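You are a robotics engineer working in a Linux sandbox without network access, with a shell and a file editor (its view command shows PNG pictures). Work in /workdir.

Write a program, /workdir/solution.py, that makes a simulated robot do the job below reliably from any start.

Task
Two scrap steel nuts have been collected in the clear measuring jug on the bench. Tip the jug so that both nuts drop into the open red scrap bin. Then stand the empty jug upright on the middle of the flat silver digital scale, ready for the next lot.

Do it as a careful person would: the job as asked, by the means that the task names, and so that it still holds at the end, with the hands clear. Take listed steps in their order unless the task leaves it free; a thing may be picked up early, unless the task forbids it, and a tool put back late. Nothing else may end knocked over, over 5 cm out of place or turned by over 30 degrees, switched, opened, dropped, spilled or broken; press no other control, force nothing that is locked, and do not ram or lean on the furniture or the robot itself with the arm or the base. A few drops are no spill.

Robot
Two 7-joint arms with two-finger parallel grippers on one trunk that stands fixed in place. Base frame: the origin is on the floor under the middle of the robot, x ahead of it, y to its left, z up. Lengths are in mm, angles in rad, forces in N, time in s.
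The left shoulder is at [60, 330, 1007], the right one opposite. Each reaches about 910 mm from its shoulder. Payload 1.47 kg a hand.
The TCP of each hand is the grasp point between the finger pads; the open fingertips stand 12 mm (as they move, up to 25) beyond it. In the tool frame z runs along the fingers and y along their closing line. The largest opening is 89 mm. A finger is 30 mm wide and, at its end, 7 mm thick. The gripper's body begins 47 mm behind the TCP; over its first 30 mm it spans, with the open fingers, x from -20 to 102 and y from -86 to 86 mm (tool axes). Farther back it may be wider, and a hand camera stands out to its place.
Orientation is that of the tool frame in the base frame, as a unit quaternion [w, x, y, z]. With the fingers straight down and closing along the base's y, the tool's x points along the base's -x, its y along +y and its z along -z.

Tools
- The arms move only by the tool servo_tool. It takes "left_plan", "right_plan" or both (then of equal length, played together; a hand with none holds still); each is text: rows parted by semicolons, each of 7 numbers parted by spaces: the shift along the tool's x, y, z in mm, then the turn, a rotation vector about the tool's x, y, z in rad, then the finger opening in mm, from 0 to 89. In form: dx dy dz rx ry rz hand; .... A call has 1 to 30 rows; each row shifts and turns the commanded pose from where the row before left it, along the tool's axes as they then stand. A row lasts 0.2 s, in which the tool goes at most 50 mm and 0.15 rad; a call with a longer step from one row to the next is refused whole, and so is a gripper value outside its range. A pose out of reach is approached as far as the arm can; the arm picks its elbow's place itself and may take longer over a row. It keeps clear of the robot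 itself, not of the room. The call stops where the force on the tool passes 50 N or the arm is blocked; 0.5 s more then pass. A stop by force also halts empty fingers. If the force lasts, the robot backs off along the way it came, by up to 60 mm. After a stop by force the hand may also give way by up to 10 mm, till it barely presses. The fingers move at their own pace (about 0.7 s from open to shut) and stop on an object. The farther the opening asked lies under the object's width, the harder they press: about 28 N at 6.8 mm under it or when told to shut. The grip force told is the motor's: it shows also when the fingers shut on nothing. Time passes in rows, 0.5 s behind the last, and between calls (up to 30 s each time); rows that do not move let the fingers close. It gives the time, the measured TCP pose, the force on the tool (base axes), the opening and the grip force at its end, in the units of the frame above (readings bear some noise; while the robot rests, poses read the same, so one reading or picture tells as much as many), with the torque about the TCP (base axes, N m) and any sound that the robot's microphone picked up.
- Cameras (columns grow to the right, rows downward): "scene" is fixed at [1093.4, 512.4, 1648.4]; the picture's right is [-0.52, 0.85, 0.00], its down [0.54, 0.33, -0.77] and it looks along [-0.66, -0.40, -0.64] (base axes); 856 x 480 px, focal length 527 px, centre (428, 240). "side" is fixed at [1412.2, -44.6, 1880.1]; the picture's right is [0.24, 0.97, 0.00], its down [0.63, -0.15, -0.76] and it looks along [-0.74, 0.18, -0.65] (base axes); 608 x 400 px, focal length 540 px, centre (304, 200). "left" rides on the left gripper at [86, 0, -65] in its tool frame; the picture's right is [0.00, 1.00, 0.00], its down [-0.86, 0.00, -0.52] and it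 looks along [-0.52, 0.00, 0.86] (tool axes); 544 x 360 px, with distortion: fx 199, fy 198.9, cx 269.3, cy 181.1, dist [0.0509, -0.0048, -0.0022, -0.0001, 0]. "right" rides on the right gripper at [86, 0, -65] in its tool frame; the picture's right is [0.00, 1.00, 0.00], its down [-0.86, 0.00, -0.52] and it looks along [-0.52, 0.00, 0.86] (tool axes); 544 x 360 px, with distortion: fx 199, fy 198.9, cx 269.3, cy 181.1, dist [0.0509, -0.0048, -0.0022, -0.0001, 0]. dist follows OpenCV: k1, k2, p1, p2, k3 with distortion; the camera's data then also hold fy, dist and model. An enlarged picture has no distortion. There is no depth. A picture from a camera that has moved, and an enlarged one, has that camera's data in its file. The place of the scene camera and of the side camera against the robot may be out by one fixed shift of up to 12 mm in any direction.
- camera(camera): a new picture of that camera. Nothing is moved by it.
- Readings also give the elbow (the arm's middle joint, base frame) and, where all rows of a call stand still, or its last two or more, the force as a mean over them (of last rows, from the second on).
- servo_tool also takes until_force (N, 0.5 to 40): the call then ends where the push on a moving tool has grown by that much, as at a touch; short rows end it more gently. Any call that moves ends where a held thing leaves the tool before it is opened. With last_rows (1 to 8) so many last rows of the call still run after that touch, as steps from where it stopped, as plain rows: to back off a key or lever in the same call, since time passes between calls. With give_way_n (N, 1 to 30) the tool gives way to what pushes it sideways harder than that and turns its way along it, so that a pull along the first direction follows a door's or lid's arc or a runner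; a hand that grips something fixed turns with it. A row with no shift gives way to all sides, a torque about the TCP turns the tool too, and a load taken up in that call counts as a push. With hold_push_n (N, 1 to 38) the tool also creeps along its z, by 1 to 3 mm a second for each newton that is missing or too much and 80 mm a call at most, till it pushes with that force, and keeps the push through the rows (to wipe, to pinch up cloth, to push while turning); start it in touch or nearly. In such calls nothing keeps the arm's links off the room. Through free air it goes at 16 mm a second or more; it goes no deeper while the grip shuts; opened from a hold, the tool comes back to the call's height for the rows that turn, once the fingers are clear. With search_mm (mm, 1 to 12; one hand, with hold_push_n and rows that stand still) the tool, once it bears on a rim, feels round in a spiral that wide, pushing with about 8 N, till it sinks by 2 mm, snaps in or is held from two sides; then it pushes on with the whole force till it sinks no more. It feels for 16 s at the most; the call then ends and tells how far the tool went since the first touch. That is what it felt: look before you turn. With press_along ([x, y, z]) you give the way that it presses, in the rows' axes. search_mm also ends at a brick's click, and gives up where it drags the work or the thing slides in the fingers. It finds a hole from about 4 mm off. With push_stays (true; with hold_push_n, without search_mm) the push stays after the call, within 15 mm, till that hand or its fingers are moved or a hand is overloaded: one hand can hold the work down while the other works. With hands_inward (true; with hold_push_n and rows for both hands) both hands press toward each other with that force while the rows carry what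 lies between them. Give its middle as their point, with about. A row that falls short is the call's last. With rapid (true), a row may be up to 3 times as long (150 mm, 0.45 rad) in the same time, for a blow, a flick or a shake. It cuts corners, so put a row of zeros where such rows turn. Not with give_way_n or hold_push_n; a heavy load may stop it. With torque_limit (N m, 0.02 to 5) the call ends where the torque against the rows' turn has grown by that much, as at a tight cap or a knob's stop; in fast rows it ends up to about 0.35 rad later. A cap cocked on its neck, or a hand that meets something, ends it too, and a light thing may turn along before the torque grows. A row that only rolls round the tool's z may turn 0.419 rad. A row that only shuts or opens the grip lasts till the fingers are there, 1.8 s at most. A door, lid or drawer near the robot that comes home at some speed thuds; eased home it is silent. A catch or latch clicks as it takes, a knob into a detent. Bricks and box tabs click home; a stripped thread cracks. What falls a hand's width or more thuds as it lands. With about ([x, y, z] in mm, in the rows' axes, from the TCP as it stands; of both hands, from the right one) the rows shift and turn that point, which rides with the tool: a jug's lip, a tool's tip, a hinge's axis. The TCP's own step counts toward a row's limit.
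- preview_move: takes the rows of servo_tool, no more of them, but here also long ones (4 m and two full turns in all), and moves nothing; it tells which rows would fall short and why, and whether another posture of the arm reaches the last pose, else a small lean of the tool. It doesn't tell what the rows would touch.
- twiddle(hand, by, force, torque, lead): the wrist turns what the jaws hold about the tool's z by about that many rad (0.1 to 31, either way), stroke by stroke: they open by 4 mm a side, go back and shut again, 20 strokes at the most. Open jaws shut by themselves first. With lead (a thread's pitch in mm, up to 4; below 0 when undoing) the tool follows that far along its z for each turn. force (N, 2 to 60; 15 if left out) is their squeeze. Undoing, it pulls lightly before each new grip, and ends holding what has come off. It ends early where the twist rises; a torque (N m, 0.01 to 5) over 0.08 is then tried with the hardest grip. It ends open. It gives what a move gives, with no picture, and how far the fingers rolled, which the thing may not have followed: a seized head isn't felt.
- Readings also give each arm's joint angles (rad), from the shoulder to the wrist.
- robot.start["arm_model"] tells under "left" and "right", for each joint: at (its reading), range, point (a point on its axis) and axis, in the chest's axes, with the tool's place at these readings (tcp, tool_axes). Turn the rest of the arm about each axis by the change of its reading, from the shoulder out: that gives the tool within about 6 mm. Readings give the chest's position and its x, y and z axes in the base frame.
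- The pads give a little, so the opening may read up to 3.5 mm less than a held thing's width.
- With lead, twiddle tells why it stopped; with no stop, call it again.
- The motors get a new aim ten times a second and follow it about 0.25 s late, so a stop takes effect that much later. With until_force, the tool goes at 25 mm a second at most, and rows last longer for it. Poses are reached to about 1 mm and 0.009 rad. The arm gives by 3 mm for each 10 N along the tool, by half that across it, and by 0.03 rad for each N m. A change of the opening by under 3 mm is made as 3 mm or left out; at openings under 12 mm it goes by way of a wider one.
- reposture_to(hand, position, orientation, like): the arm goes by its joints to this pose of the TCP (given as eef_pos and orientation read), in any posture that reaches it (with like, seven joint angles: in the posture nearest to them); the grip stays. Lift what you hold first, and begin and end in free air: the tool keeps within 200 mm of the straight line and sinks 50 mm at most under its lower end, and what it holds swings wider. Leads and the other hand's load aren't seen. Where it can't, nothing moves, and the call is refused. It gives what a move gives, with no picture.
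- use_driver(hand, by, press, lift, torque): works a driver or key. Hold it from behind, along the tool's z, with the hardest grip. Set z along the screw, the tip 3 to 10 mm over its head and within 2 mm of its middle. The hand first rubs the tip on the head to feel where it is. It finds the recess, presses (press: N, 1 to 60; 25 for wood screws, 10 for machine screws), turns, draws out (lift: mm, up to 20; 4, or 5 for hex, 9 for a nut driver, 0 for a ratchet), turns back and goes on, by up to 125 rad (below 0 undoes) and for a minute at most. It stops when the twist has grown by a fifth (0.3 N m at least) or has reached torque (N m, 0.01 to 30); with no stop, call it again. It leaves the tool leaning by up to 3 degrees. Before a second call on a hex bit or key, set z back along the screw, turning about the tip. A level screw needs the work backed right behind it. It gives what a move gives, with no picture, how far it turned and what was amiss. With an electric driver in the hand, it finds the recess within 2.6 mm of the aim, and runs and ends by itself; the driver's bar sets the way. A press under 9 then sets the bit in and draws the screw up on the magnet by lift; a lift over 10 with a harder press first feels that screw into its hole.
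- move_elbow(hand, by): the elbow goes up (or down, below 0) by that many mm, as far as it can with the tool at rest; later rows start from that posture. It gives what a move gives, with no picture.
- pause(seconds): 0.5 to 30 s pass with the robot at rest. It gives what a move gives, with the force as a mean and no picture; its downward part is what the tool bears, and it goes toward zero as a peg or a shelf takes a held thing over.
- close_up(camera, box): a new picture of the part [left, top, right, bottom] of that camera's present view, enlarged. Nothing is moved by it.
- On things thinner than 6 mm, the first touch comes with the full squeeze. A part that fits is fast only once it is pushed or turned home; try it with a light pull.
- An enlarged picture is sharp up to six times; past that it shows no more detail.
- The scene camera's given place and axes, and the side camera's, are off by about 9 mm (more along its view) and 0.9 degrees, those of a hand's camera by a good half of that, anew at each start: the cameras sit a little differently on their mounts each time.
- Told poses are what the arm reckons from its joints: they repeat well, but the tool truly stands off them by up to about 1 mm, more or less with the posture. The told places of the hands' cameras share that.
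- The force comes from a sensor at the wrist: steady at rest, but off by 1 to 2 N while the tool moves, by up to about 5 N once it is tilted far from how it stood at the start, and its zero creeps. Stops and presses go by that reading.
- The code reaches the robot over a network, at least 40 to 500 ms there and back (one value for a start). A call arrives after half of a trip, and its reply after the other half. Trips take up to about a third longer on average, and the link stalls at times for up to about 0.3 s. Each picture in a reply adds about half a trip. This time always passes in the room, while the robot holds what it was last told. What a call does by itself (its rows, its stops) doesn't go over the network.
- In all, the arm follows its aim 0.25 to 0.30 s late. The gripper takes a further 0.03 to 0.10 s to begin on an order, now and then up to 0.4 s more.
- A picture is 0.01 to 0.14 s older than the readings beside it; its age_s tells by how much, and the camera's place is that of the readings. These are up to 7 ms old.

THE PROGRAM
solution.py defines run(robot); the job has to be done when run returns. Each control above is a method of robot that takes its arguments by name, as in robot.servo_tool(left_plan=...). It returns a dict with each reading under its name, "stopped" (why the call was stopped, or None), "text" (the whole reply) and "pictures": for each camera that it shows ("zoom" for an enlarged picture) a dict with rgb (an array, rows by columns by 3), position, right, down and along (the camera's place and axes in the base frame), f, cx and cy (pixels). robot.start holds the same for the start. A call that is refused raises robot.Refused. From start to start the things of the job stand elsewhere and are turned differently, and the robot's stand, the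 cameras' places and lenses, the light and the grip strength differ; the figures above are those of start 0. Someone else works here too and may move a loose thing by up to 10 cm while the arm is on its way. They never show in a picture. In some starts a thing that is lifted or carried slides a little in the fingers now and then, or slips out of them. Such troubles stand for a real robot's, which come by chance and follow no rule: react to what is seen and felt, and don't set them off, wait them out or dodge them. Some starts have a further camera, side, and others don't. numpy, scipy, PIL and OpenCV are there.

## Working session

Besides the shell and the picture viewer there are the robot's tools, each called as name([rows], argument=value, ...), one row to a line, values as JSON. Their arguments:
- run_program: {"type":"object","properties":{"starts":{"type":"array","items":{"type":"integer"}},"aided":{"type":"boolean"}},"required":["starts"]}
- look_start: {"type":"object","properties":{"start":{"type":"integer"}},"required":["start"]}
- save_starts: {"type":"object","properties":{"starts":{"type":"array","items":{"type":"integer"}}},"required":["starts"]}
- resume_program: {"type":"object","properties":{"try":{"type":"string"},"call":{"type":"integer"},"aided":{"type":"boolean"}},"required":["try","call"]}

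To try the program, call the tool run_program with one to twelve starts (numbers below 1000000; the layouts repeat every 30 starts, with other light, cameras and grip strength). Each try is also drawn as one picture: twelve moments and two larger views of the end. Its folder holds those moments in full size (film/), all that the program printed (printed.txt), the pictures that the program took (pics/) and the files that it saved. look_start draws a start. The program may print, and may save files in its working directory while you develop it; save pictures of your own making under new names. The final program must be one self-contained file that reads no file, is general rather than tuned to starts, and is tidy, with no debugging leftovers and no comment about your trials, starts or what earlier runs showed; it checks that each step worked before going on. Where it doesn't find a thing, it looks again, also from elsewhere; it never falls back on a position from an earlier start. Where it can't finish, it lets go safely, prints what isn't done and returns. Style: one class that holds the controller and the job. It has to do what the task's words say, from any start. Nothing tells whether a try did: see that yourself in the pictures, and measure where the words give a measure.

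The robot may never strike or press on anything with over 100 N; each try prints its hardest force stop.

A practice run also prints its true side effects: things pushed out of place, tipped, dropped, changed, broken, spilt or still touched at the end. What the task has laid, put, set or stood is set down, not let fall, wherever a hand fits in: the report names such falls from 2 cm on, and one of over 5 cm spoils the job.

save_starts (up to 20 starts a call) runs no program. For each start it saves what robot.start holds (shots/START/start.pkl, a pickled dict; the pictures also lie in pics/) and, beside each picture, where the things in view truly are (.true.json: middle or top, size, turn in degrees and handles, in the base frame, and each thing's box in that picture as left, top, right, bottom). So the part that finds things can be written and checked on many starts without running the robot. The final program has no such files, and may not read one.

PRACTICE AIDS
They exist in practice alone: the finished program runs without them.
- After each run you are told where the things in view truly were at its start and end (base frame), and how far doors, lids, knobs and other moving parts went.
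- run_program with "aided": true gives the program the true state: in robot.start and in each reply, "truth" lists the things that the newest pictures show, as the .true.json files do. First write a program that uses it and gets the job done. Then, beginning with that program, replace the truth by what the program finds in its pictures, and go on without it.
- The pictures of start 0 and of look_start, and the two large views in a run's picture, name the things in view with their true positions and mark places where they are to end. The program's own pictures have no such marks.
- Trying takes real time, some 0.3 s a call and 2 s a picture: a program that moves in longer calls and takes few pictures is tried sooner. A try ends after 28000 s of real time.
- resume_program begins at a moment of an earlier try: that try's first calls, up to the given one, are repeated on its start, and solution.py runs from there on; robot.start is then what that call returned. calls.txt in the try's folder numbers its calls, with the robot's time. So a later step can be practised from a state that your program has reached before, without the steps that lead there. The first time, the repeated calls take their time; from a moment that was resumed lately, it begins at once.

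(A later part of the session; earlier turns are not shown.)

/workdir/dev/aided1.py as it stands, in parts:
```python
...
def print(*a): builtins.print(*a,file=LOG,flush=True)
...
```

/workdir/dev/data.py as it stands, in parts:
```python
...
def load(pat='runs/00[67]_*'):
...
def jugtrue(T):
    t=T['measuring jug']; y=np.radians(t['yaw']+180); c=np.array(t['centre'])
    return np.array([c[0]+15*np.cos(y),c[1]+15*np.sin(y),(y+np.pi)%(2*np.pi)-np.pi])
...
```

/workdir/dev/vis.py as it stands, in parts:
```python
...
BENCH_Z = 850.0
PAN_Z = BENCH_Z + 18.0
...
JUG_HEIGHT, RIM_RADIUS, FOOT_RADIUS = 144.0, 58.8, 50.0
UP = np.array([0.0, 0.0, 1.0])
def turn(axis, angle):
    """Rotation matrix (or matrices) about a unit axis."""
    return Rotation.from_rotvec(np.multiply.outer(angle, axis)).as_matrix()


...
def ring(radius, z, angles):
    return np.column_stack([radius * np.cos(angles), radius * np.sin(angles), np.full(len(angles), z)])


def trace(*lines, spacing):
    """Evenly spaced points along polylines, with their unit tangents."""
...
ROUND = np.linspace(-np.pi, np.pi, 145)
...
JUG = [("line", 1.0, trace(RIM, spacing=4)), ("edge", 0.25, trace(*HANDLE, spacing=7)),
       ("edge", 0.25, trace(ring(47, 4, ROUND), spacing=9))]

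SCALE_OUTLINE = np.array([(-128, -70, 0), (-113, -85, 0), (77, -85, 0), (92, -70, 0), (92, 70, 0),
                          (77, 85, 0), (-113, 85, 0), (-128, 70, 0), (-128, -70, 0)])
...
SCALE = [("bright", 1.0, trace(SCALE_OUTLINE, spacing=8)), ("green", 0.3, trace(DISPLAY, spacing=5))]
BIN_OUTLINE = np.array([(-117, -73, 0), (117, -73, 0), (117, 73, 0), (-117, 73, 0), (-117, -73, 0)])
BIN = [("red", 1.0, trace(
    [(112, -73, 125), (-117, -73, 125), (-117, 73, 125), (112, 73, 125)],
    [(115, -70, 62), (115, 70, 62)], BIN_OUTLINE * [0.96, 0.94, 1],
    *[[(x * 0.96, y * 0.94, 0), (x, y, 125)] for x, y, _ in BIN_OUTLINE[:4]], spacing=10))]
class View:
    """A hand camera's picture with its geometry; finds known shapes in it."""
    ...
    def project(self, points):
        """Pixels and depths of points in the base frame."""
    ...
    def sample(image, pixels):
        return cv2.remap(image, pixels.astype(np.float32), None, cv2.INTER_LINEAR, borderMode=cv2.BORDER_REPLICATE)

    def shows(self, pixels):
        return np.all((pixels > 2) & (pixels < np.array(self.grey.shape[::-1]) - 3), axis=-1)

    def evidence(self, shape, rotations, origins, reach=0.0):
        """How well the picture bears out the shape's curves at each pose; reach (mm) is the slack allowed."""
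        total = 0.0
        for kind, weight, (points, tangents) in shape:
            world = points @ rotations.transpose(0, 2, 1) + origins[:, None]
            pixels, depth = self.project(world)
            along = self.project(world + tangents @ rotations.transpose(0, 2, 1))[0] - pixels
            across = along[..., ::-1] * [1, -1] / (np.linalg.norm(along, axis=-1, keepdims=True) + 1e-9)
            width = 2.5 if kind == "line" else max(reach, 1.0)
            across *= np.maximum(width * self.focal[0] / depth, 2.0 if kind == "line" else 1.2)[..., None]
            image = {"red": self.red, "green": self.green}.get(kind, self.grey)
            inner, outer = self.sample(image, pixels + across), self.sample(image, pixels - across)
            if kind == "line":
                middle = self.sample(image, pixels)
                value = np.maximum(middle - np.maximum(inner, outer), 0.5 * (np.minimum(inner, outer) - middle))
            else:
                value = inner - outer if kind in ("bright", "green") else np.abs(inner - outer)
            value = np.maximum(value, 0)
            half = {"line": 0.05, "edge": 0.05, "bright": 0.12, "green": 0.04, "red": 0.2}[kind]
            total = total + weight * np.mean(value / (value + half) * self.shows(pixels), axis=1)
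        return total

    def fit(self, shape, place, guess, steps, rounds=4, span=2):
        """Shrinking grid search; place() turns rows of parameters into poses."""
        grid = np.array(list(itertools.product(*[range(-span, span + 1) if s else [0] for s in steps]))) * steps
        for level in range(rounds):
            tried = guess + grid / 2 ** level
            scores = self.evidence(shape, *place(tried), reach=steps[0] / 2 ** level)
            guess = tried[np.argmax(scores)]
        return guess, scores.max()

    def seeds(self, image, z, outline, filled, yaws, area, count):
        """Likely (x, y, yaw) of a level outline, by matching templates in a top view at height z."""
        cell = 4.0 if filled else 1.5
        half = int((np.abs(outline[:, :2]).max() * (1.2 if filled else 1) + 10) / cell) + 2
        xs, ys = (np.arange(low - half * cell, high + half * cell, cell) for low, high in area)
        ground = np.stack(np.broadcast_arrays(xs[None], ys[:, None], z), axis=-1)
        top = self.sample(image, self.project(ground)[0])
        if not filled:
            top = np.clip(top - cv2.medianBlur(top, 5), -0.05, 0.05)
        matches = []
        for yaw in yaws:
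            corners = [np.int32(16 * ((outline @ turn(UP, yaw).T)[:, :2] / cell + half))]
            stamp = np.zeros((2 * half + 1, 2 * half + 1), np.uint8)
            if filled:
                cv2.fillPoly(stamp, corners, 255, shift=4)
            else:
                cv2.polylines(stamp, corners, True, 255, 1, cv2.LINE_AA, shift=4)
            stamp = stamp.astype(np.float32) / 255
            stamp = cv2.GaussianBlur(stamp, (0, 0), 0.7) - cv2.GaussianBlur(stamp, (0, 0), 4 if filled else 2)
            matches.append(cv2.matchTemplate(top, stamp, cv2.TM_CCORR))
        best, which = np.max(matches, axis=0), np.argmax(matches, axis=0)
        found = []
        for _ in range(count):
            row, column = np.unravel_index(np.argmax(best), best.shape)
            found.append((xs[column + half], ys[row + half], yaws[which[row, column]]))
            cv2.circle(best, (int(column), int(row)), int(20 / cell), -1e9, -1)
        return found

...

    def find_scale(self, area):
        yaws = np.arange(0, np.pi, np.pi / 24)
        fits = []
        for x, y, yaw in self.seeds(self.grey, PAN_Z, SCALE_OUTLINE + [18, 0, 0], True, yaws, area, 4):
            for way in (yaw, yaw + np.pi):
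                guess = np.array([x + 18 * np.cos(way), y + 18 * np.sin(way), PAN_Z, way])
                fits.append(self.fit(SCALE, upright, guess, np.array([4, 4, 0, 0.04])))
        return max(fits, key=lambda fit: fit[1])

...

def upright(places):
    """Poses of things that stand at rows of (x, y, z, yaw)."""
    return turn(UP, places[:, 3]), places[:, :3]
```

View /workdir/dev/v.png

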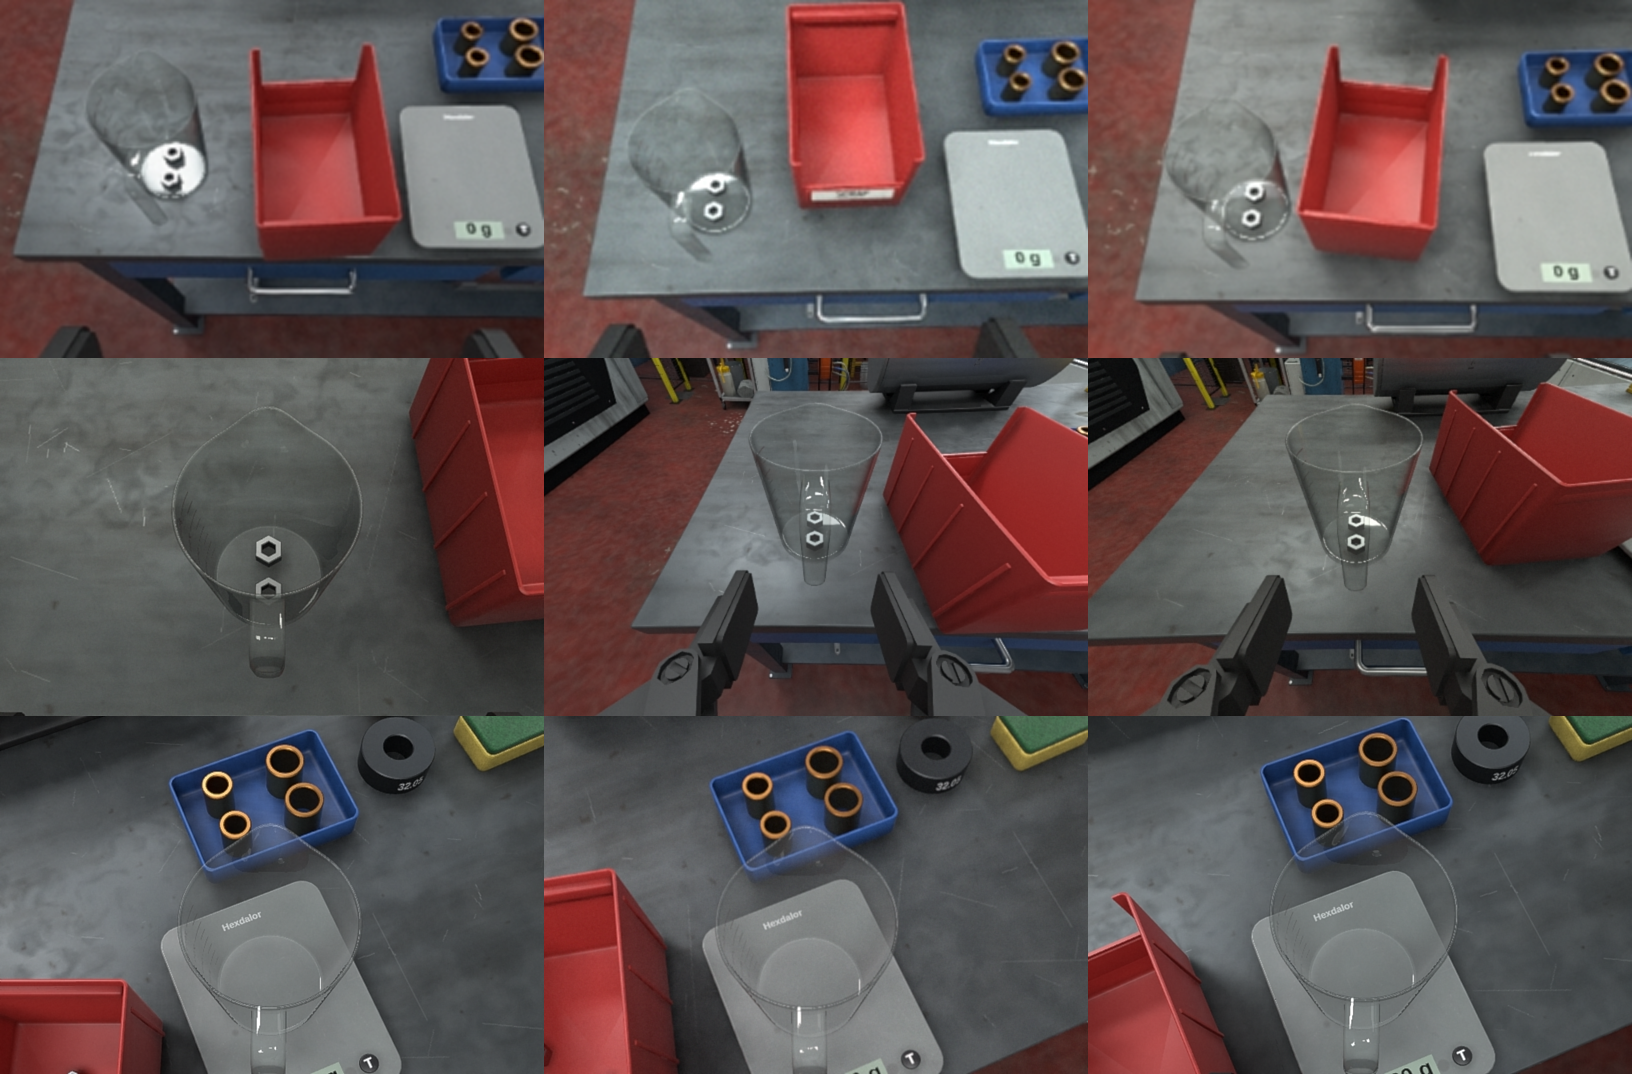

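```bash
cd /workdir; python3 - <<'E'
s=open('dev/vis.py').read()
a=s.index("    def evidence("); b=s.index("    def fit(")
s=s[:a]+'''    def evidence(self, shape, rotations, origins, reach=0.0):
        """How well the picture bears out the shape's curves at each pose; reach (mm) is the slack allowed.

        A point counts for as much as the picture changes more across the curve than along it."""
        total = 0.0
        for kind, weight, (points, tangents) in shape:
            world = points @ rotations.transpose(0, 2, 1) + origins[:, None]
            pixels, depth = self.project(world)
            along = self.project(world + tangents @ rotations.transpose(0, 2, 1))[0] - pixels
            width, least = (2.2, 2.0) if kind == "line" else (max(reach, 1.0), 1.3)
            along *= (np.maximum(width * self.focal[0] / depth, least) / (np.linalg.norm(along, axis=-1) + 1e-9))[..., None]
            across = along[..., ::-1] * [1, -1]
            image = {"red": self.red, "green": self.green}.get(kind, self.grey)
            inner, outer, ahead, behind = (self.sample(image, pixels + d) for d in (across, -across, along, -along))
            if kind == "line":
                middle = self.sample(image, pixels)
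                change, clutter = middle - (inner + outer) / 2, np.abs(middle - (ahead + behind) / 2)
                change = np.maximum(change, -0.6 * change)
            else:
                change, clutter = inner - outer, np.abs(ahead - behind)
                change = np.maximum(change, 0) if kind in ("bright", "green") else np.abs(change)
            noise = {"line": 0.03, "edge": 0.04, "bright": 0.12, "green": 0.04, "red": 0.2}[kind]
            total = total + weight * np.mean((change - clutter) / (change + clutter + noise) * self.shows(pixels), axis=1)
        return total

'''+s[b:]
a=s.index("    def seeds("); b=s.index("    def find_scale(")
s=s[:a]+'''    def top_view(self, image, z, area, margin, cell):
        """The picture as seen from straight above on the level z, with the places of the area's cells."""
        xs, ys = (np.arange(low - margin * cell, high + margin * cell, cell) for low, high in area)
        ground = np.stack(np.broadcast_arrays(xs[None], ys[:, None], z), axis=-1)
        pixels = self.project(ground)[0]
        return self.sample(image, pixels), self.shows(pixels), ground[margin:-margin, margin:-margin]

    def patches(self, image, z, outline, area, count):
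        """Likely places (x, y, z, yaw) of a level patch that stands out in the image."""
        cell, margin = 4.0, 40
        top, _, ground = self.top_view(image, z, area, margin, cell)
        yaws, matches = np.arange(0, np.pi, np.pi / 24), []
        for yaw in yaws:
            stamp = np.zeros((2 * margin + 1, 2 * margin + 1), np.float32)
            cv2.fillPoly(stamp, [np.int32(np.round((outline @ turn(UP, yaw).T)[:, :2] / cell + margin))], 1)
            matches.append(cv2.matchTemplate(top, stamp - cv2.GaussianBlur(stamp, (0, 0), 4), cv2.TM_CCORR))
        which = np.argmax(matches, axis=0)
        return [np.r_[ground[at], yaws[which[at]] + flip]
                for at in peaks(np.max(matches, axis=0), count, 6) for flip in (0, np.pi)]

    def rims(self, z, area, count):
        """Likely places (x, y, z, 0) of the jug, by rings of its rim's size in the edges' directions."""
        cell, margin = 1.5, 46
        top, shown, ground = self.top_view(self.grey, z + JUG_HEIGHT, area, margin, cell)
        dy, dx = np.gradient(top * 1.0)
        xx, yy, xy = (cv2.GaussianBlur(d, (0, 0), 1.3) for d in (dx * dx, dy * dy, dx * dy))
        v, u = np.mgrid[-margin:margin + 1, -margin:margin + 1].astype(np.float32) * cell
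        band, angle = np.exp(-((np.hypot(u, v) - RIM_RADIUS) / 2.5) ** 2), np.arctan2(v, u)
        match = sum(cv2.matchTemplate(shown * part / (xx + yy + 1e-4), band * wave(2 * angle), cv2.TM_CCORR)
                    for part, wave in ((xx - yy, np.cos), (2 * xy, np.sin)))
        return [np.r_[ground[at][:2], z, 0.0] for at in peaks(match, count, 12)]

    def find_jug(self, z, area, count=4):
        fits = []
        for guess in self.rims(z, area, count):
            guess, _ = self.fit(CIRCLE, upright, guess, np.array([1.5, 1.5, 5, 0]), rounds=2, span=3)
            tried = guess + np.outer(ROUND, [0, 0, 0, 1])
            guess = tried[np.argmax(self.evidence(JUG, *upright(tried)))]
            fits.append(self.fit(JUG, upright, guess, np.array([1, 1, 2, 0.04]), rounds=3))
        return max(fits, key=lambda fit: fit[1])

    def find_scale(self, area):
        guesses = self.patches(self.grey, PAN_Z, SCALE_OUTLINE + [18, 0, 0], area, 4)
        fits = [self.fit(SCALE, upright, guess + [18 * np.cos(guess[3]), 18 * np.sin(guess[3]), 0, 0],
                         np.array([4, 4, 0, 0.04])) for guess in guesses]
        return max(fits, key=lambda fit: fit[1])

    def find_bin(self, area):
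        guesses = self.patches(self.red, BENCH_Z + 85, BIN_OUTLINE, area, 3)
        fits = [self.fit(BIN, upright, guess - [0, 0, 85, 0], np.array([14, 14, 0, 0.14]), rounds=5)
                for guess in guesses]
        return max(fits, key=lambda fit: fit[1])


def peaks(image, count, apart):
    """(row, column) of the highest places in an image."""
    image, found = image.copy(), []
    for _ in range(count):
        found.append(np.unravel_index(np.argmax(image), image.shape))
        cv2.circle(image, (int(found[-1][1]), int(found[-1][0])), apart, -1e9, -1)
    return found


'''+s[s.index("def upright("):]
s=s.replace("SCALE_OUTLINE = ","CIRCLE = [(\"line\", 1.0, trace(ring(RIM_RADIUS, JUG_HEIGHT, ROUND), spacing=4))]\n\nSCALE_OUTLINE = ",1)
open('dev/vis.py','w').write(s)
E
cat > dev/e2.py <<'E'
import sys,time; sys.path.insert(0,'/workdir/dev')
from data import load,jugtrue
from vis import *
for tag in ('survey','survey_other'):
    out=[]
    for s,D in load():
        P,T=D[tag]; tr=jugtrue(T); c=View(P).rims(850,((350,950),(-650,650)),15)
        out.append(next((i for i,p in enumerate(c) if np.hypot(*(p[:2]-tr[:2]))<30),-1))
    print(tag,out)
E
python3 dev/e2.py; python3 dev/e1.py jug survey above above_zoom pre end_zoom; python3 dev/e1.py bin survey overbin | grep -v yaw; python3 dev/e1.py scale survey poured scale_far | grep -v yaw
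```

```text
survey [0, 3, 3, 0, 0, 0, 0, 0, 0, 1, 2, 0, 0, 3, 0, 0, 0, 0, 2, 0]
survey_other [6, 7, 8, 2, 0, 4, 1, 1, 1, 2, 5, 9, 2, 6, 5, -1, 1, 0, -1, 0]
survey 0.32s    1   13   16   17    3    5    7    9   42   44   48   50   51   52   54   55   56   58   59   66
  dx            2    3   -2   -5    4   -4    4   -6   -1   -5    6    3   -8    2   -6   -3    1    4   -1    5
  dy           -0    4   -3    2    5   -8   -0   -2    4    6   11   -0    3    2   -1    5   -2   10    4    1
  dz            7    4    0    0   -7    4   -1    3    2    2    2   -1    4   -8   11    4    4   -8    1   -2
  yaw          -1   -2    1    1    2    0   -2   -1    0   -1    0    1   -1   -1  123   -1   -3    1   -1   -1
  sc           63   49   52   50   68   69   56   53   70   56   53   60   63   44   49   57   60   64   54   74
above 0.26s 
  dx            2   -2   -1   -5   -2   -1    1   -4   -0   -1    4    5   -6   -5   -4    0   -2   -3    1    0
  dy           -3    2   -2    2   -0   -7    1   -3    4    4    8   -2    4    1   -0    4    2   -0    6    3
  dz           11    8   -4    0    2    2   -4    2    0   -3    2   -5    2   -2   10   -0   14    8   -2   -2
  yaw           1    2   -1    1   -2   -1   -1    0    1    0    1    1    1    1    0    2   -1    1    1   -1
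  sc           78   74   71   75   79   77   70   80   73   77   76   68   75   73   73   77   78   72   77   74
above_zoom 0.26s 
  dx            2   -2   -1   -5   -2   -2    2   -4   -1   -2    4    5   -6   -6   -4   -0   -2   -2    1    1
  dy           -3    1   -3    2   -1   -8    0   -3    3    4    7   -3    4    1   -0    4    2   -1    4    2
  dz           10    8   -5    0    2    3   -4    2    1   -3    2   -6    1   -2    8    0   12    6   -3   -0
  yaw           1   -1    1   -1   -1    0   -2   -1    0    1    0    0    1   -1    0   -1    1    0    1   -1
  sc           88   90   92   91   96   93   87   95   88   92   90   89   93   90   93   92   91   90   85   91
pre 0.26s 
  dx            6   -2   -5   -4   -1    2    3   -1    2   -5    2    8   -5   -6   -4    2    9   -4    3    0
  dy           -2    0   -2    2   -0   -8    0   -4    4    4    6   -4    4    2   -1    3   -2   -0    4    2
  dz            6    4    0   -2    1    2   -2    0    0    0    4   -4   -1   -1    7    0    2    5   -2    0
  yaw           1   -2  128    1    1   -1    0    1   -1   76    2    2    1   40    1    1  117   -0   -1   -1
  sc           64   65   58   80   80   78   76   73   78   56   79   79   78   59   80   81   47   67   80   76
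end_zoom 0.26s 
  dx            3   -2   -3   -0   -8   -0   -4   -6    6   -6   11   -2   -1   -9    0   -0   -3   -4    4   -2
  dy           -4    3   -1    3    2   -8    2   -0    1    5    4   -3    5    5    0    5    3    1    4    1
  dz            6    8   -4   -6    8   -4    2    4   -7    6   -4    0   -4    5    4    2   15    7   -6    2
  yaw          -0    1   -0    0   -1   -0    1    1    2    0    0   -0   -1   -0  111    0   -0    0    1    0
  sc           61   79   57   54   62   56   52   60   54   60   59   60   56   63   47   57   59   56   54   57
survey 0.14s    1   13   16   17    3    5    7    9   42   44   48   50   51   52   54   55   56   58   59   66
  dx            5    1   -3   -6   -4    1   -1   -4    0   -2    9    2   -9   -6    0    1    5    0    3    5
  dy           -4    3   -2    3   -3  -12   -2   -1    4    8   13    3    5   -1   -3    7   -7   -2    8    1
  sc           31   32   36   40   38   31   38   33   34   31   36   31   37   37   28   36   26   33   33   37
overbin 0.15s 
  dx           15    4   -0   -5    0   -8    2   -6   -1    3    3   35   -8   -5    4    2    8   -7    6    2
  dy            4    8   -5    3   31   -4   -2   -1    4    4    5   38    5   -1    7    4    9    2    4    1
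  sc           14   15   19   21    9   15   20   17   16   17   15   14   23   20   13   16   14   14   16   20
survey 0.11s    1   13   16   17    3    5    7    9   42   44   48   50   51   52   54   55   56   58   59   66
  dx            6    1   -4   -6   -4   -4   -1   -6    1   -2   13    5   -6   -6   -0    0    1    2    4    4
  dy           -9    0    4    1   -2  -14    4   -0    3   13   12   10    6    2   -4    9  -13   -3    8    2
  sc           84   87   85   66   85   87   83   81   76   75   86   68   86   87   80   88   60   82   81   83
poured 0.10s 
  dx            2   -0    2   -5   -4   -9    3   -4    2    2   10    7   -4   -3   -2    2   -6   -1    6   -1
  dy           -6    1    2    6   -2   -8    4   -0    3    6    2   -3    6    5    3    6   -4   -4    5    5
  sc           55   59   47   63   71   62   50   54   66   69   50   52   72   74   65   68   41   58   34   39
scale_far 0.10s 
  dx            4   -2   -2   -6   -4   -6  -35   -4    2   -2   10    5   -4   -5   -2    2   -2   -2    4    4
  dy           -5    2   -2    4    1   -6    1    0    4    5    4   -4    7    4    2    5   -2   -1    4    3
  sc           32   36   37   43   46   40   38   41   43   42   39   37   46   44   38   45   26   39   39   36
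```

```bash
cd /workdir; cat > dev/g4.py <<'E'
import sys; sys.path.insert(0,'/workdir/dev')
from data import load,jugtrue
from vis import *
A=dict(load())
def toolframe(P):
    z=0.856*P['along']-0.517*P['down']; y=P['right']; x=np.cross(y,z); R=np.column_stack([x,y,z])
    return R,P['position']-R@[86,0,-65]
def draw(im,v,X,S,off,col):
    for p in (v.project(X)[0]+0.5-off)*S-0.5: cv2.circle(im,(int(round(p[0])),int(round(p[1]))),1,col,-1)
out=[]
for s in ('7','59'):
    P,T=A[s]['above']; v=View(P); R,t=toolframe(P); print(P['f'],P['cx'],P['cy'])
    im=cv2.resize((255*(P['rgb'][200:360,40:500,::-1]/255.)**0.6).astype(np.uint8),None,fx=3.5,fy=3.5,interpolation=cv2.INTER_CUBIC)
    for sg in (1,-1):
        y=44.5*sg
        pts=trace([(15,y,-35),(15,y,12),(-15,y,12),(-15,y,-35)],[(15,y+7*sg,-35),(15,y+7*sg,12),(15,y,12)],spacing=3)[0]
        draw(im,v,pts@R.T+t,3.5,np.array([40,200]),(0,255,0))
    out.append(im)
row=[]
for s,tag in (('7','above'),('59','survey'),('55','lift2')):
    P,T=A[s][tag]; v=View(P); b=T['scrap bin']
    p,sc=v.find_bin(((b['centre'][0]-100,b['centre'][0]+100),(b['centre'][1]-100,b['centre'][1]+100)))
    X=BIN[0][2][0]@turn(UP,p[3]).T+p[:3]; uv=v.project(X)[0]; c=(uv.min(0)+uv.max(0))/2; h=(uv.max(0)-uv.min(0)).max()/2+10; S=536/2/h; off=c-h
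    im=cv2.warpAffine(P['rgb'][:,:,::-1].copy(),np.array([[S,0,(0.5-off[0])*S-.5],[0,S,(0.5-off[1])*S-.5]]),(536,536),flags=cv2.INTER_CUBIC)
    draw(im,v,X,S,off,(0,255,0)); row.append(im)
row=np.hstack(row); out=[o[:,:1608] for o in out]
cv2.imwrite('dev/v.png',np.vstack(out+[row]))
E
python3 dev/g4.py
```

```text
199.0 269.3 181.1
199.0 269.3 181.1
```

View /workdir/dev/v.png

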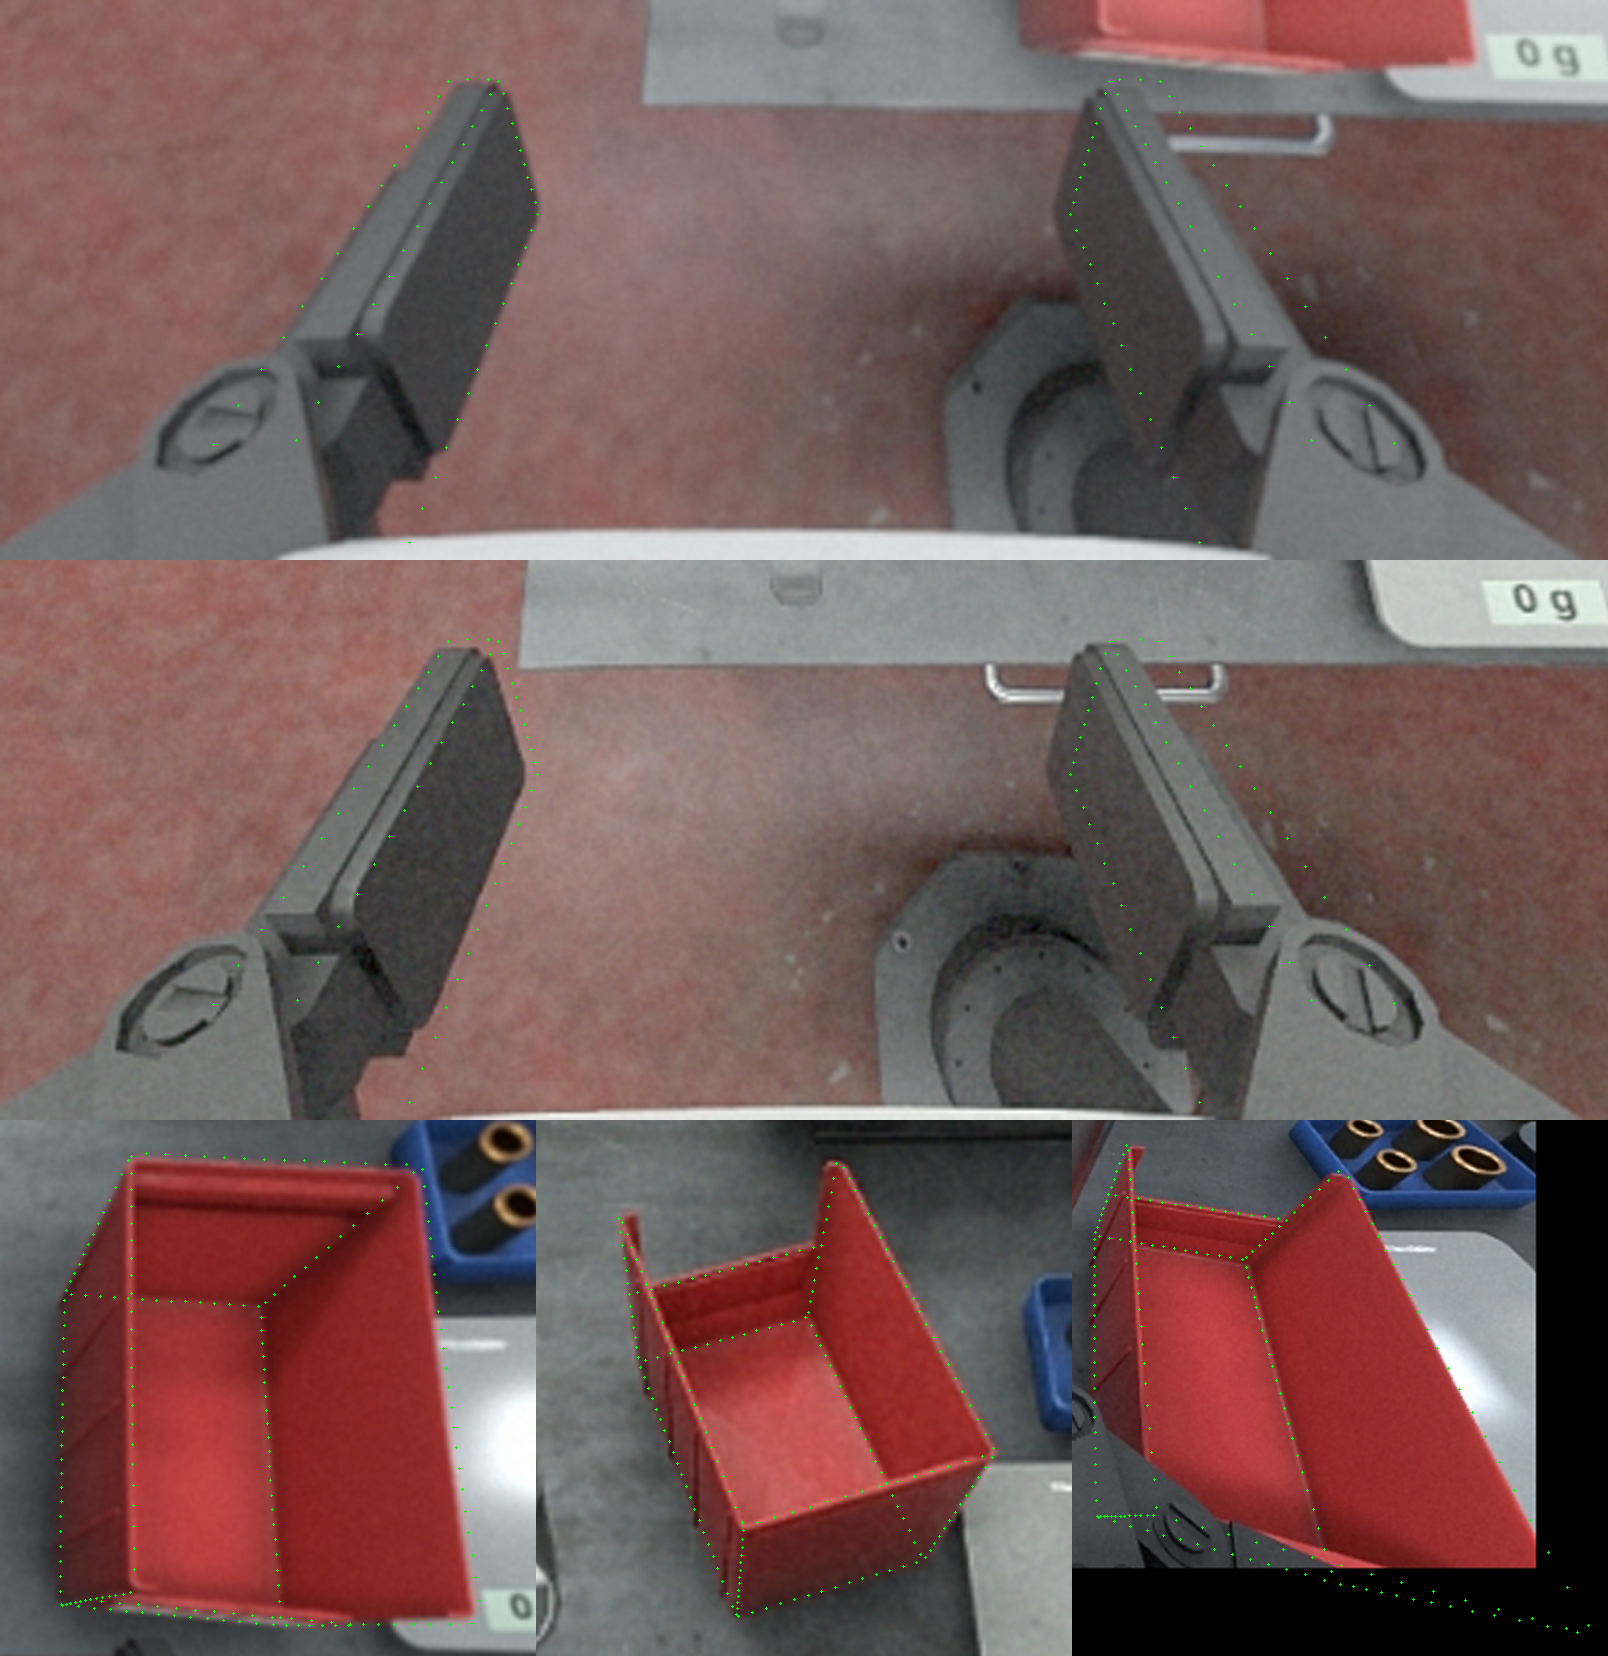

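```bash
cd /workdir; ls; ls dev runs; cat dev/vis.py
```

```text
dev
pics
runs
shots
solution.py
start0
dev:
aided1.py
common.py
data.py
e1.py
e2.py
g1.py
g2.py
g3.py
g4.py
kin.py
m1.png
m2.png
m3.png
mont.py
summ.py
t1.py
t2.py
tile.py
trouble.py
v.png
vis.py

runs:
003_start0
004_start2
005_start0
005_start6
006_start1
006_start13
006_start16
006_start17
006_start3
006_start5
006_start7
006_start9
007_start42
007_start44
007_start48
007_start50
007_start51
007_start52
007_start54
007_start55
007_start56
007_start58
007_start59
007_start66
import itertools

import cv2
import numpy as np
from scipy.spatial.transform import Rotation

BENCH_Z = 850.0
PAN_Z = BENCH_Z + 18.0
BIN_TOP = BENCH_Z + 125.0
BIN_HALF = np.array([117.0, 73.0])
JUG_HEIGHT, RIM_RADIUS, FOOT_RADIUS = 144.0, 58.8, 50.0
UP = np.array([0.0, 0.0, 1.0])


def turn(axis, angle):
    """Rotation matrix (or matrices) about a unit axis."""
    return Rotation.from_rotvec(np.multiply.outer(angle, axis)).as_matrix()


def wrap(angle):
    return (angle + np.pi) % (2 * np.pi) - np.pi


def ring(radius, z, angles):
    return np.column_stack([radius * np.cos(angles), radius * np.sin(angles), np.full(len(angles), z)])


def trace(*lines, spacing):
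    """Evenly spaced points along polylines, with their unit tangents."""
    points, tangents = [], []
    for line in lines:
        line = np.asarray(line, float)
        length = np.r_[0, np.cumsum(np.linalg.norm(np.diff(line, axis=0), axis=1))]
        count = max(1, round(length[-1] / spacing))
        at = (np.arange(count) + 0.5) * length[-1] / count
        before, after = (np.column_stack([np.interp(at + d, length, c) for c in line.T]) for d in (-0.5, 0.5))
        points.append((before + after) / 2)
        tangents.append(after - before)
    return np.vstack(points), np.vstack(tangents)


ROUND = np.linspace(-np.pi, np.pi, 145)
RIM = ring(RIM_RADIUS + 11.3 * np.exp(-(ROUND / 0.297) ** 2), JUG_HEIGHT, ROUND)
HANDLE = [[(-60, y, 126), (-84, y, 126), (-92, y, 122), (-95, y, 112), (-95, y, 35)] for y in (-10.5, 10.5)]
JUG = [("line", 1.0, trace(RIM, spacing=4)), ("edge", 0.25, trace(*HANDLE, spacing=7)),
       ("edge", 0.25, trace(ring(47, 4, ROUND), spacing=9))]

CIRCLE = [("line", 1.0, trace(ring(RIM_RADIUS, JUG_HEIGHT, ROUND), spacing=4))]

SCALE_OUTLINE = np.array([(-128, -70, 0), (-113, -85, 0), (77, -85, 0), (92, -70, 0), (92, 70, 0),
                          (77, 85, 0), (-113, 85, 0), (-128, 70, 0), (-128, -70, 0)])
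DISPLAY = [(-119, -31, 0), (-93, -31, 0), (-93, 31, 0), (-119, 31, 0), (-119, -31, 0)]
SCALE = [("bright", 1.0, trace(SCALE_OUTLINE, spacing=8)), ("green", 0.3, trace(DISPLAY, spacing=5))]

BIN_OUTLINE = np.array([(-117, -73, 0), (117, -73, 0), (117, 73, 0), (-117, 73, 0), (-117, -73, 0)])
BIN = [("red", 1.0, trace(
    [(112, -73, 125), (-117, -73, 125), (-117, 73, 125), (112, 73, 125)],
    [(115, -70, 62), (115, 70, 62)], BIN_OUTLINE * [0.96, 0.94, 1],
    *[[(x * 0.96, y * 0.94, 0), (x, y, 125)] for x, y, _ in BIN_OUTLINE[:4]], spacing=10))]


class View:
    """A hand camera's picture with its geometry; finds known shapes in it."""

    def __init__(self, picture, shift=0.0):
        self.origin = picture["position"] + shift
        self.axes = np.column_stack([picture["right"], picture["down"], picture["along"]])
        self.focal = np.array([picture["f"], picture.get("fy", picture["f"])])
        self.centre = np.array([picture["cx"], picture["cy"]])
        self.dist = picture.get("dist", np.zeros(5))
        self.rgb = picture["rgb"].astype(np.float32)
        r, g, b = cv2.split(cv2.GaussianBlur(self.rgb, (0, 0), 0.7))
        self.grey = np.log((r + g + b) / 3 + 20)
        self.red = np.clip((r - np.maximum(g, b)) / (r + 20), 0, None)
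        self.green = (2 * g - r - b) / (g + 20)

    def project(self, points):
        """Pixels and depths of points in the base frame."""
        local = (points - self.origin) @ self.axes
        depth = np.maximum(local[..., 2], 1.0)
        x, y = (np.clip(local[..., i] / depth, -2, 2) for i in (0, 1))
        k1, k2, p1, p2, k3 = self.dist
        r2 = x * x + y * y
        radial = 1 + r2 * (k1 + r2 * (k2 + r2 * k3))
        bent = np.stack([x * radial + 2 * p1 * x * y + p2 * (r2 + 2 * x * x),
                         y * radial + 2 * p2 * x * y + p1 * (r2 + 2 * y * y)], axis=-1)
        return self.centre + self.focal * bent, depth

    @staticmethod
    def sample(image, pixels):
        return cv2.remap(image, pixels.astype(np.float32), None, cv2.INTER_LINEAR, borderMode=cv2.BORDER_REPLICATE)

    def shows(self, pixels):
        return np.all((pixels > 2) & (pixels < np.array(self.grey.shape[::-1]) - 3), axis=-1)

    def evidence(self, shape, rotations, origins, reach=0.0):
        """How well the picture bears out the shape's curves at each pose; reach (mm) is the slack allowed.

        A point counts for as much as the picture changes more across the curve than along it."""
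        total = 0.0
        for kind, weight, (points, tangents) in shape:
            world = points @ rotations.transpose(0, 2, 1) + origins[:, None]
            pixels, depth = self.project(world)
            along = self.project(world + tangents @ rotations.transpose(0, 2, 1))[0] - pixels
            width, least = (2.2, 2.0) if kind == "line" else (max(reach, 1.0), 1.3)
            along *= (np.maximum(width * self.focal[0] / depth, least) / (np.linalg.norm(along, axis=-1) + 1e-9))[..., None]
            across = along[..., ::-1] * [1, -1]
            image = {"red": self.red, "green": self.green}.get(kind, self.grey)
            inner, outer, ahead, behind = (self.sample(image, pixels + d) for d in (across, -across, along, -along))
            if kind == "line":
                middle = self.sample(image, pixels)
                change, clutter = middle - (inner + outer) / 2, np.abs(middle - (ahead + behind) / 2)
                change = np.maximum(change, -0.6 * change)
            else:
                change, clutter = inner - outer, np.abs(ahead - behind)
                change = np.maximum(change, 0) if kind in ("bright", "green") else np.abs(change)
            noise = {"line": 0.03, "edge": 0.04, "bright": 0.12, "green": 0.04, "red": 0.2}[kind]
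            total = total + weight * np.mean((change - clutter) / (change + clutter + noise) * self.shows(pixels), axis=1)
        return total

    def fit(self, shape, place, guess, steps, rounds=4, span=2):
        """Shrinking grid search; place() turns rows of parameters into poses."""
        grid = np.array(list(itertools.product(*[range(-span, span + 1) if s else [0] for s in steps]))) * steps
        for level in range(rounds):
            tried = guess + grid / 2 ** level
            scores = self.evidence(shape, *place(tried), reach=steps[0] / 2 ** level)
            guess = tried[np.argmax(scores)]
        return guess, scores.max()

    def top_view(self, image, z, area, margin, cell):
        """The picture as seen from straight above on the level z, with the places of the area's cells."""
        xs, ys = (np.arange(low - margin * cell, high + margin * cell, cell) for low, high in area)
        ground = np.stack(np.broadcast_arrays(xs[None], ys[:, None], z), axis=-1)
        pixels = self.project(ground)[0]
        return self.sample(image, pixels), self.shows(pixels), ground[margin:-margin, margin:-margin]

    def patches(self, image, z, outline, area, count):
        """Likely places (x, y, z, yaw) of a level patch that stands out in the image."""
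        cell, margin = 4.0, 40
        top, _, ground = self.top_view(image, z, area, margin, cell)
        yaws, matches = np.arange(0, np.pi, np.pi / 24), []
        for yaw in yaws:
            stamp = np.zeros((2 * margin + 1, 2 * margin + 1), np.float32)
            cv2.fillPoly(stamp, [np.int32(np.round((outline @ turn(UP, yaw).T)[:, :2] / cell + margin))], 1)
            matches.append(cv2.matchTemplate(top, stamp - cv2.GaussianBlur(stamp, (0, 0), 4), cv2.TM_CCORR))
        which = np.argmax(matches, axis=0)
        return [np.r_[ground[at], yaws[which[at]] + flip]
                for at in peaks(np.max(matches, axis=0), count, 6) for flip in (0, np.pi)]

    def rims(self, z, area, count):
        """Likely places (x, y, z, 0) of the jug, by rings of its rim's size in the edges' directions."""
        cell, margin = 1.5, 46
        top, shown, ground = self.top_view(self.grey, z + JUG_HEIGHT, area, margin, cell)
        dy, dx = np.gradient(top * 1.0)
        xx, yy, xy = (cv2.GaussianBlur(d, (0, 0), 1.3) for d in (dx * dx, dy * dy, dx * dy))
        v, u = np.mgrid[-margin:margin + 1, -margin:margin + 1].astype(np.float32) * cell
        band, angle = np.exp(-((np.hypot(u, v) - RIM_RADIUS) / 2.5) ** 2), np.arctan2(v, u)
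        match = sum(cv2.matchTemplate(shown * part / (xx + yy + 1e-4), band * wave(2 * angle), cv2.TM_CCORR)
                    for part, wave in ((xx - yy, np.cos), (2 * xy, np.sin)))
        return [np.r_[ground[at][:2], z, 0.0] for at in peaks(match, count, 12)]

    def find_jug(self, z, area, count=4):
        fits = []
        for guess in self.rims(z, area, count):
            guess, _ = self.fit(CIRCLE, upright, guess, np.array([1.5, 1.5, 5, 0]), rounds=2, span=3)
            tried = guess + np.outer(ROUND, [0, 0, 0, 1])
            guess = tried[np.argmax(self.evidence(JUG, *upright(tried)))]
            fits.append(self.fit(JUG, upright, guess, np.array([1, 1, 2, 0.04]), rounds=3))
        return max(fits, key=lambda fit: fit[1])

    def find_scale(self, area):
        guesses = self.patches(self.grey, PAN_Z, SCALE_OUTLINE + [18, 0, 0], area, 4)
        fits = [self.fit(SCALE, upright, guess + [18 * np.cos(guess[3]), 18 * np.sin(guess[3]), 0, 0],
                         np.array([4, 4, 0, 0.04])) for guess in guesses]
        return max(fits, key=lambda fit: fit[1])

    def find_bin(self, area):
        guesses = self.patches(self.red, BENCH_Z + 85, BIN_OUTLINE, area, 3)
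        fits = [self.fit(BIN, upright, guess - [0, 0, 85, 0], np.array([14, 14, 0, 0.14]), rounds=5)
                for guess in guesses]
        return max(fits, key=lambda fit: fit[1])


def peaks(image, count, apart):
    """(row, column) of the highest places in an image."""
    image, found = image.copy(), []
    for _ in range(count):
        found.append(np.unravel_index(np.argmax(image), image.shape))
        cv2.circle(image, (int(found[-1][1]), int(found[-1][0])), apart, -1e9, -1)
    return found


def upright(places):
    """Poses of things that stand at rows of (x, y, z, yaw)."""
    return turn(UP, places[:, 3]), places[:, :3]
```

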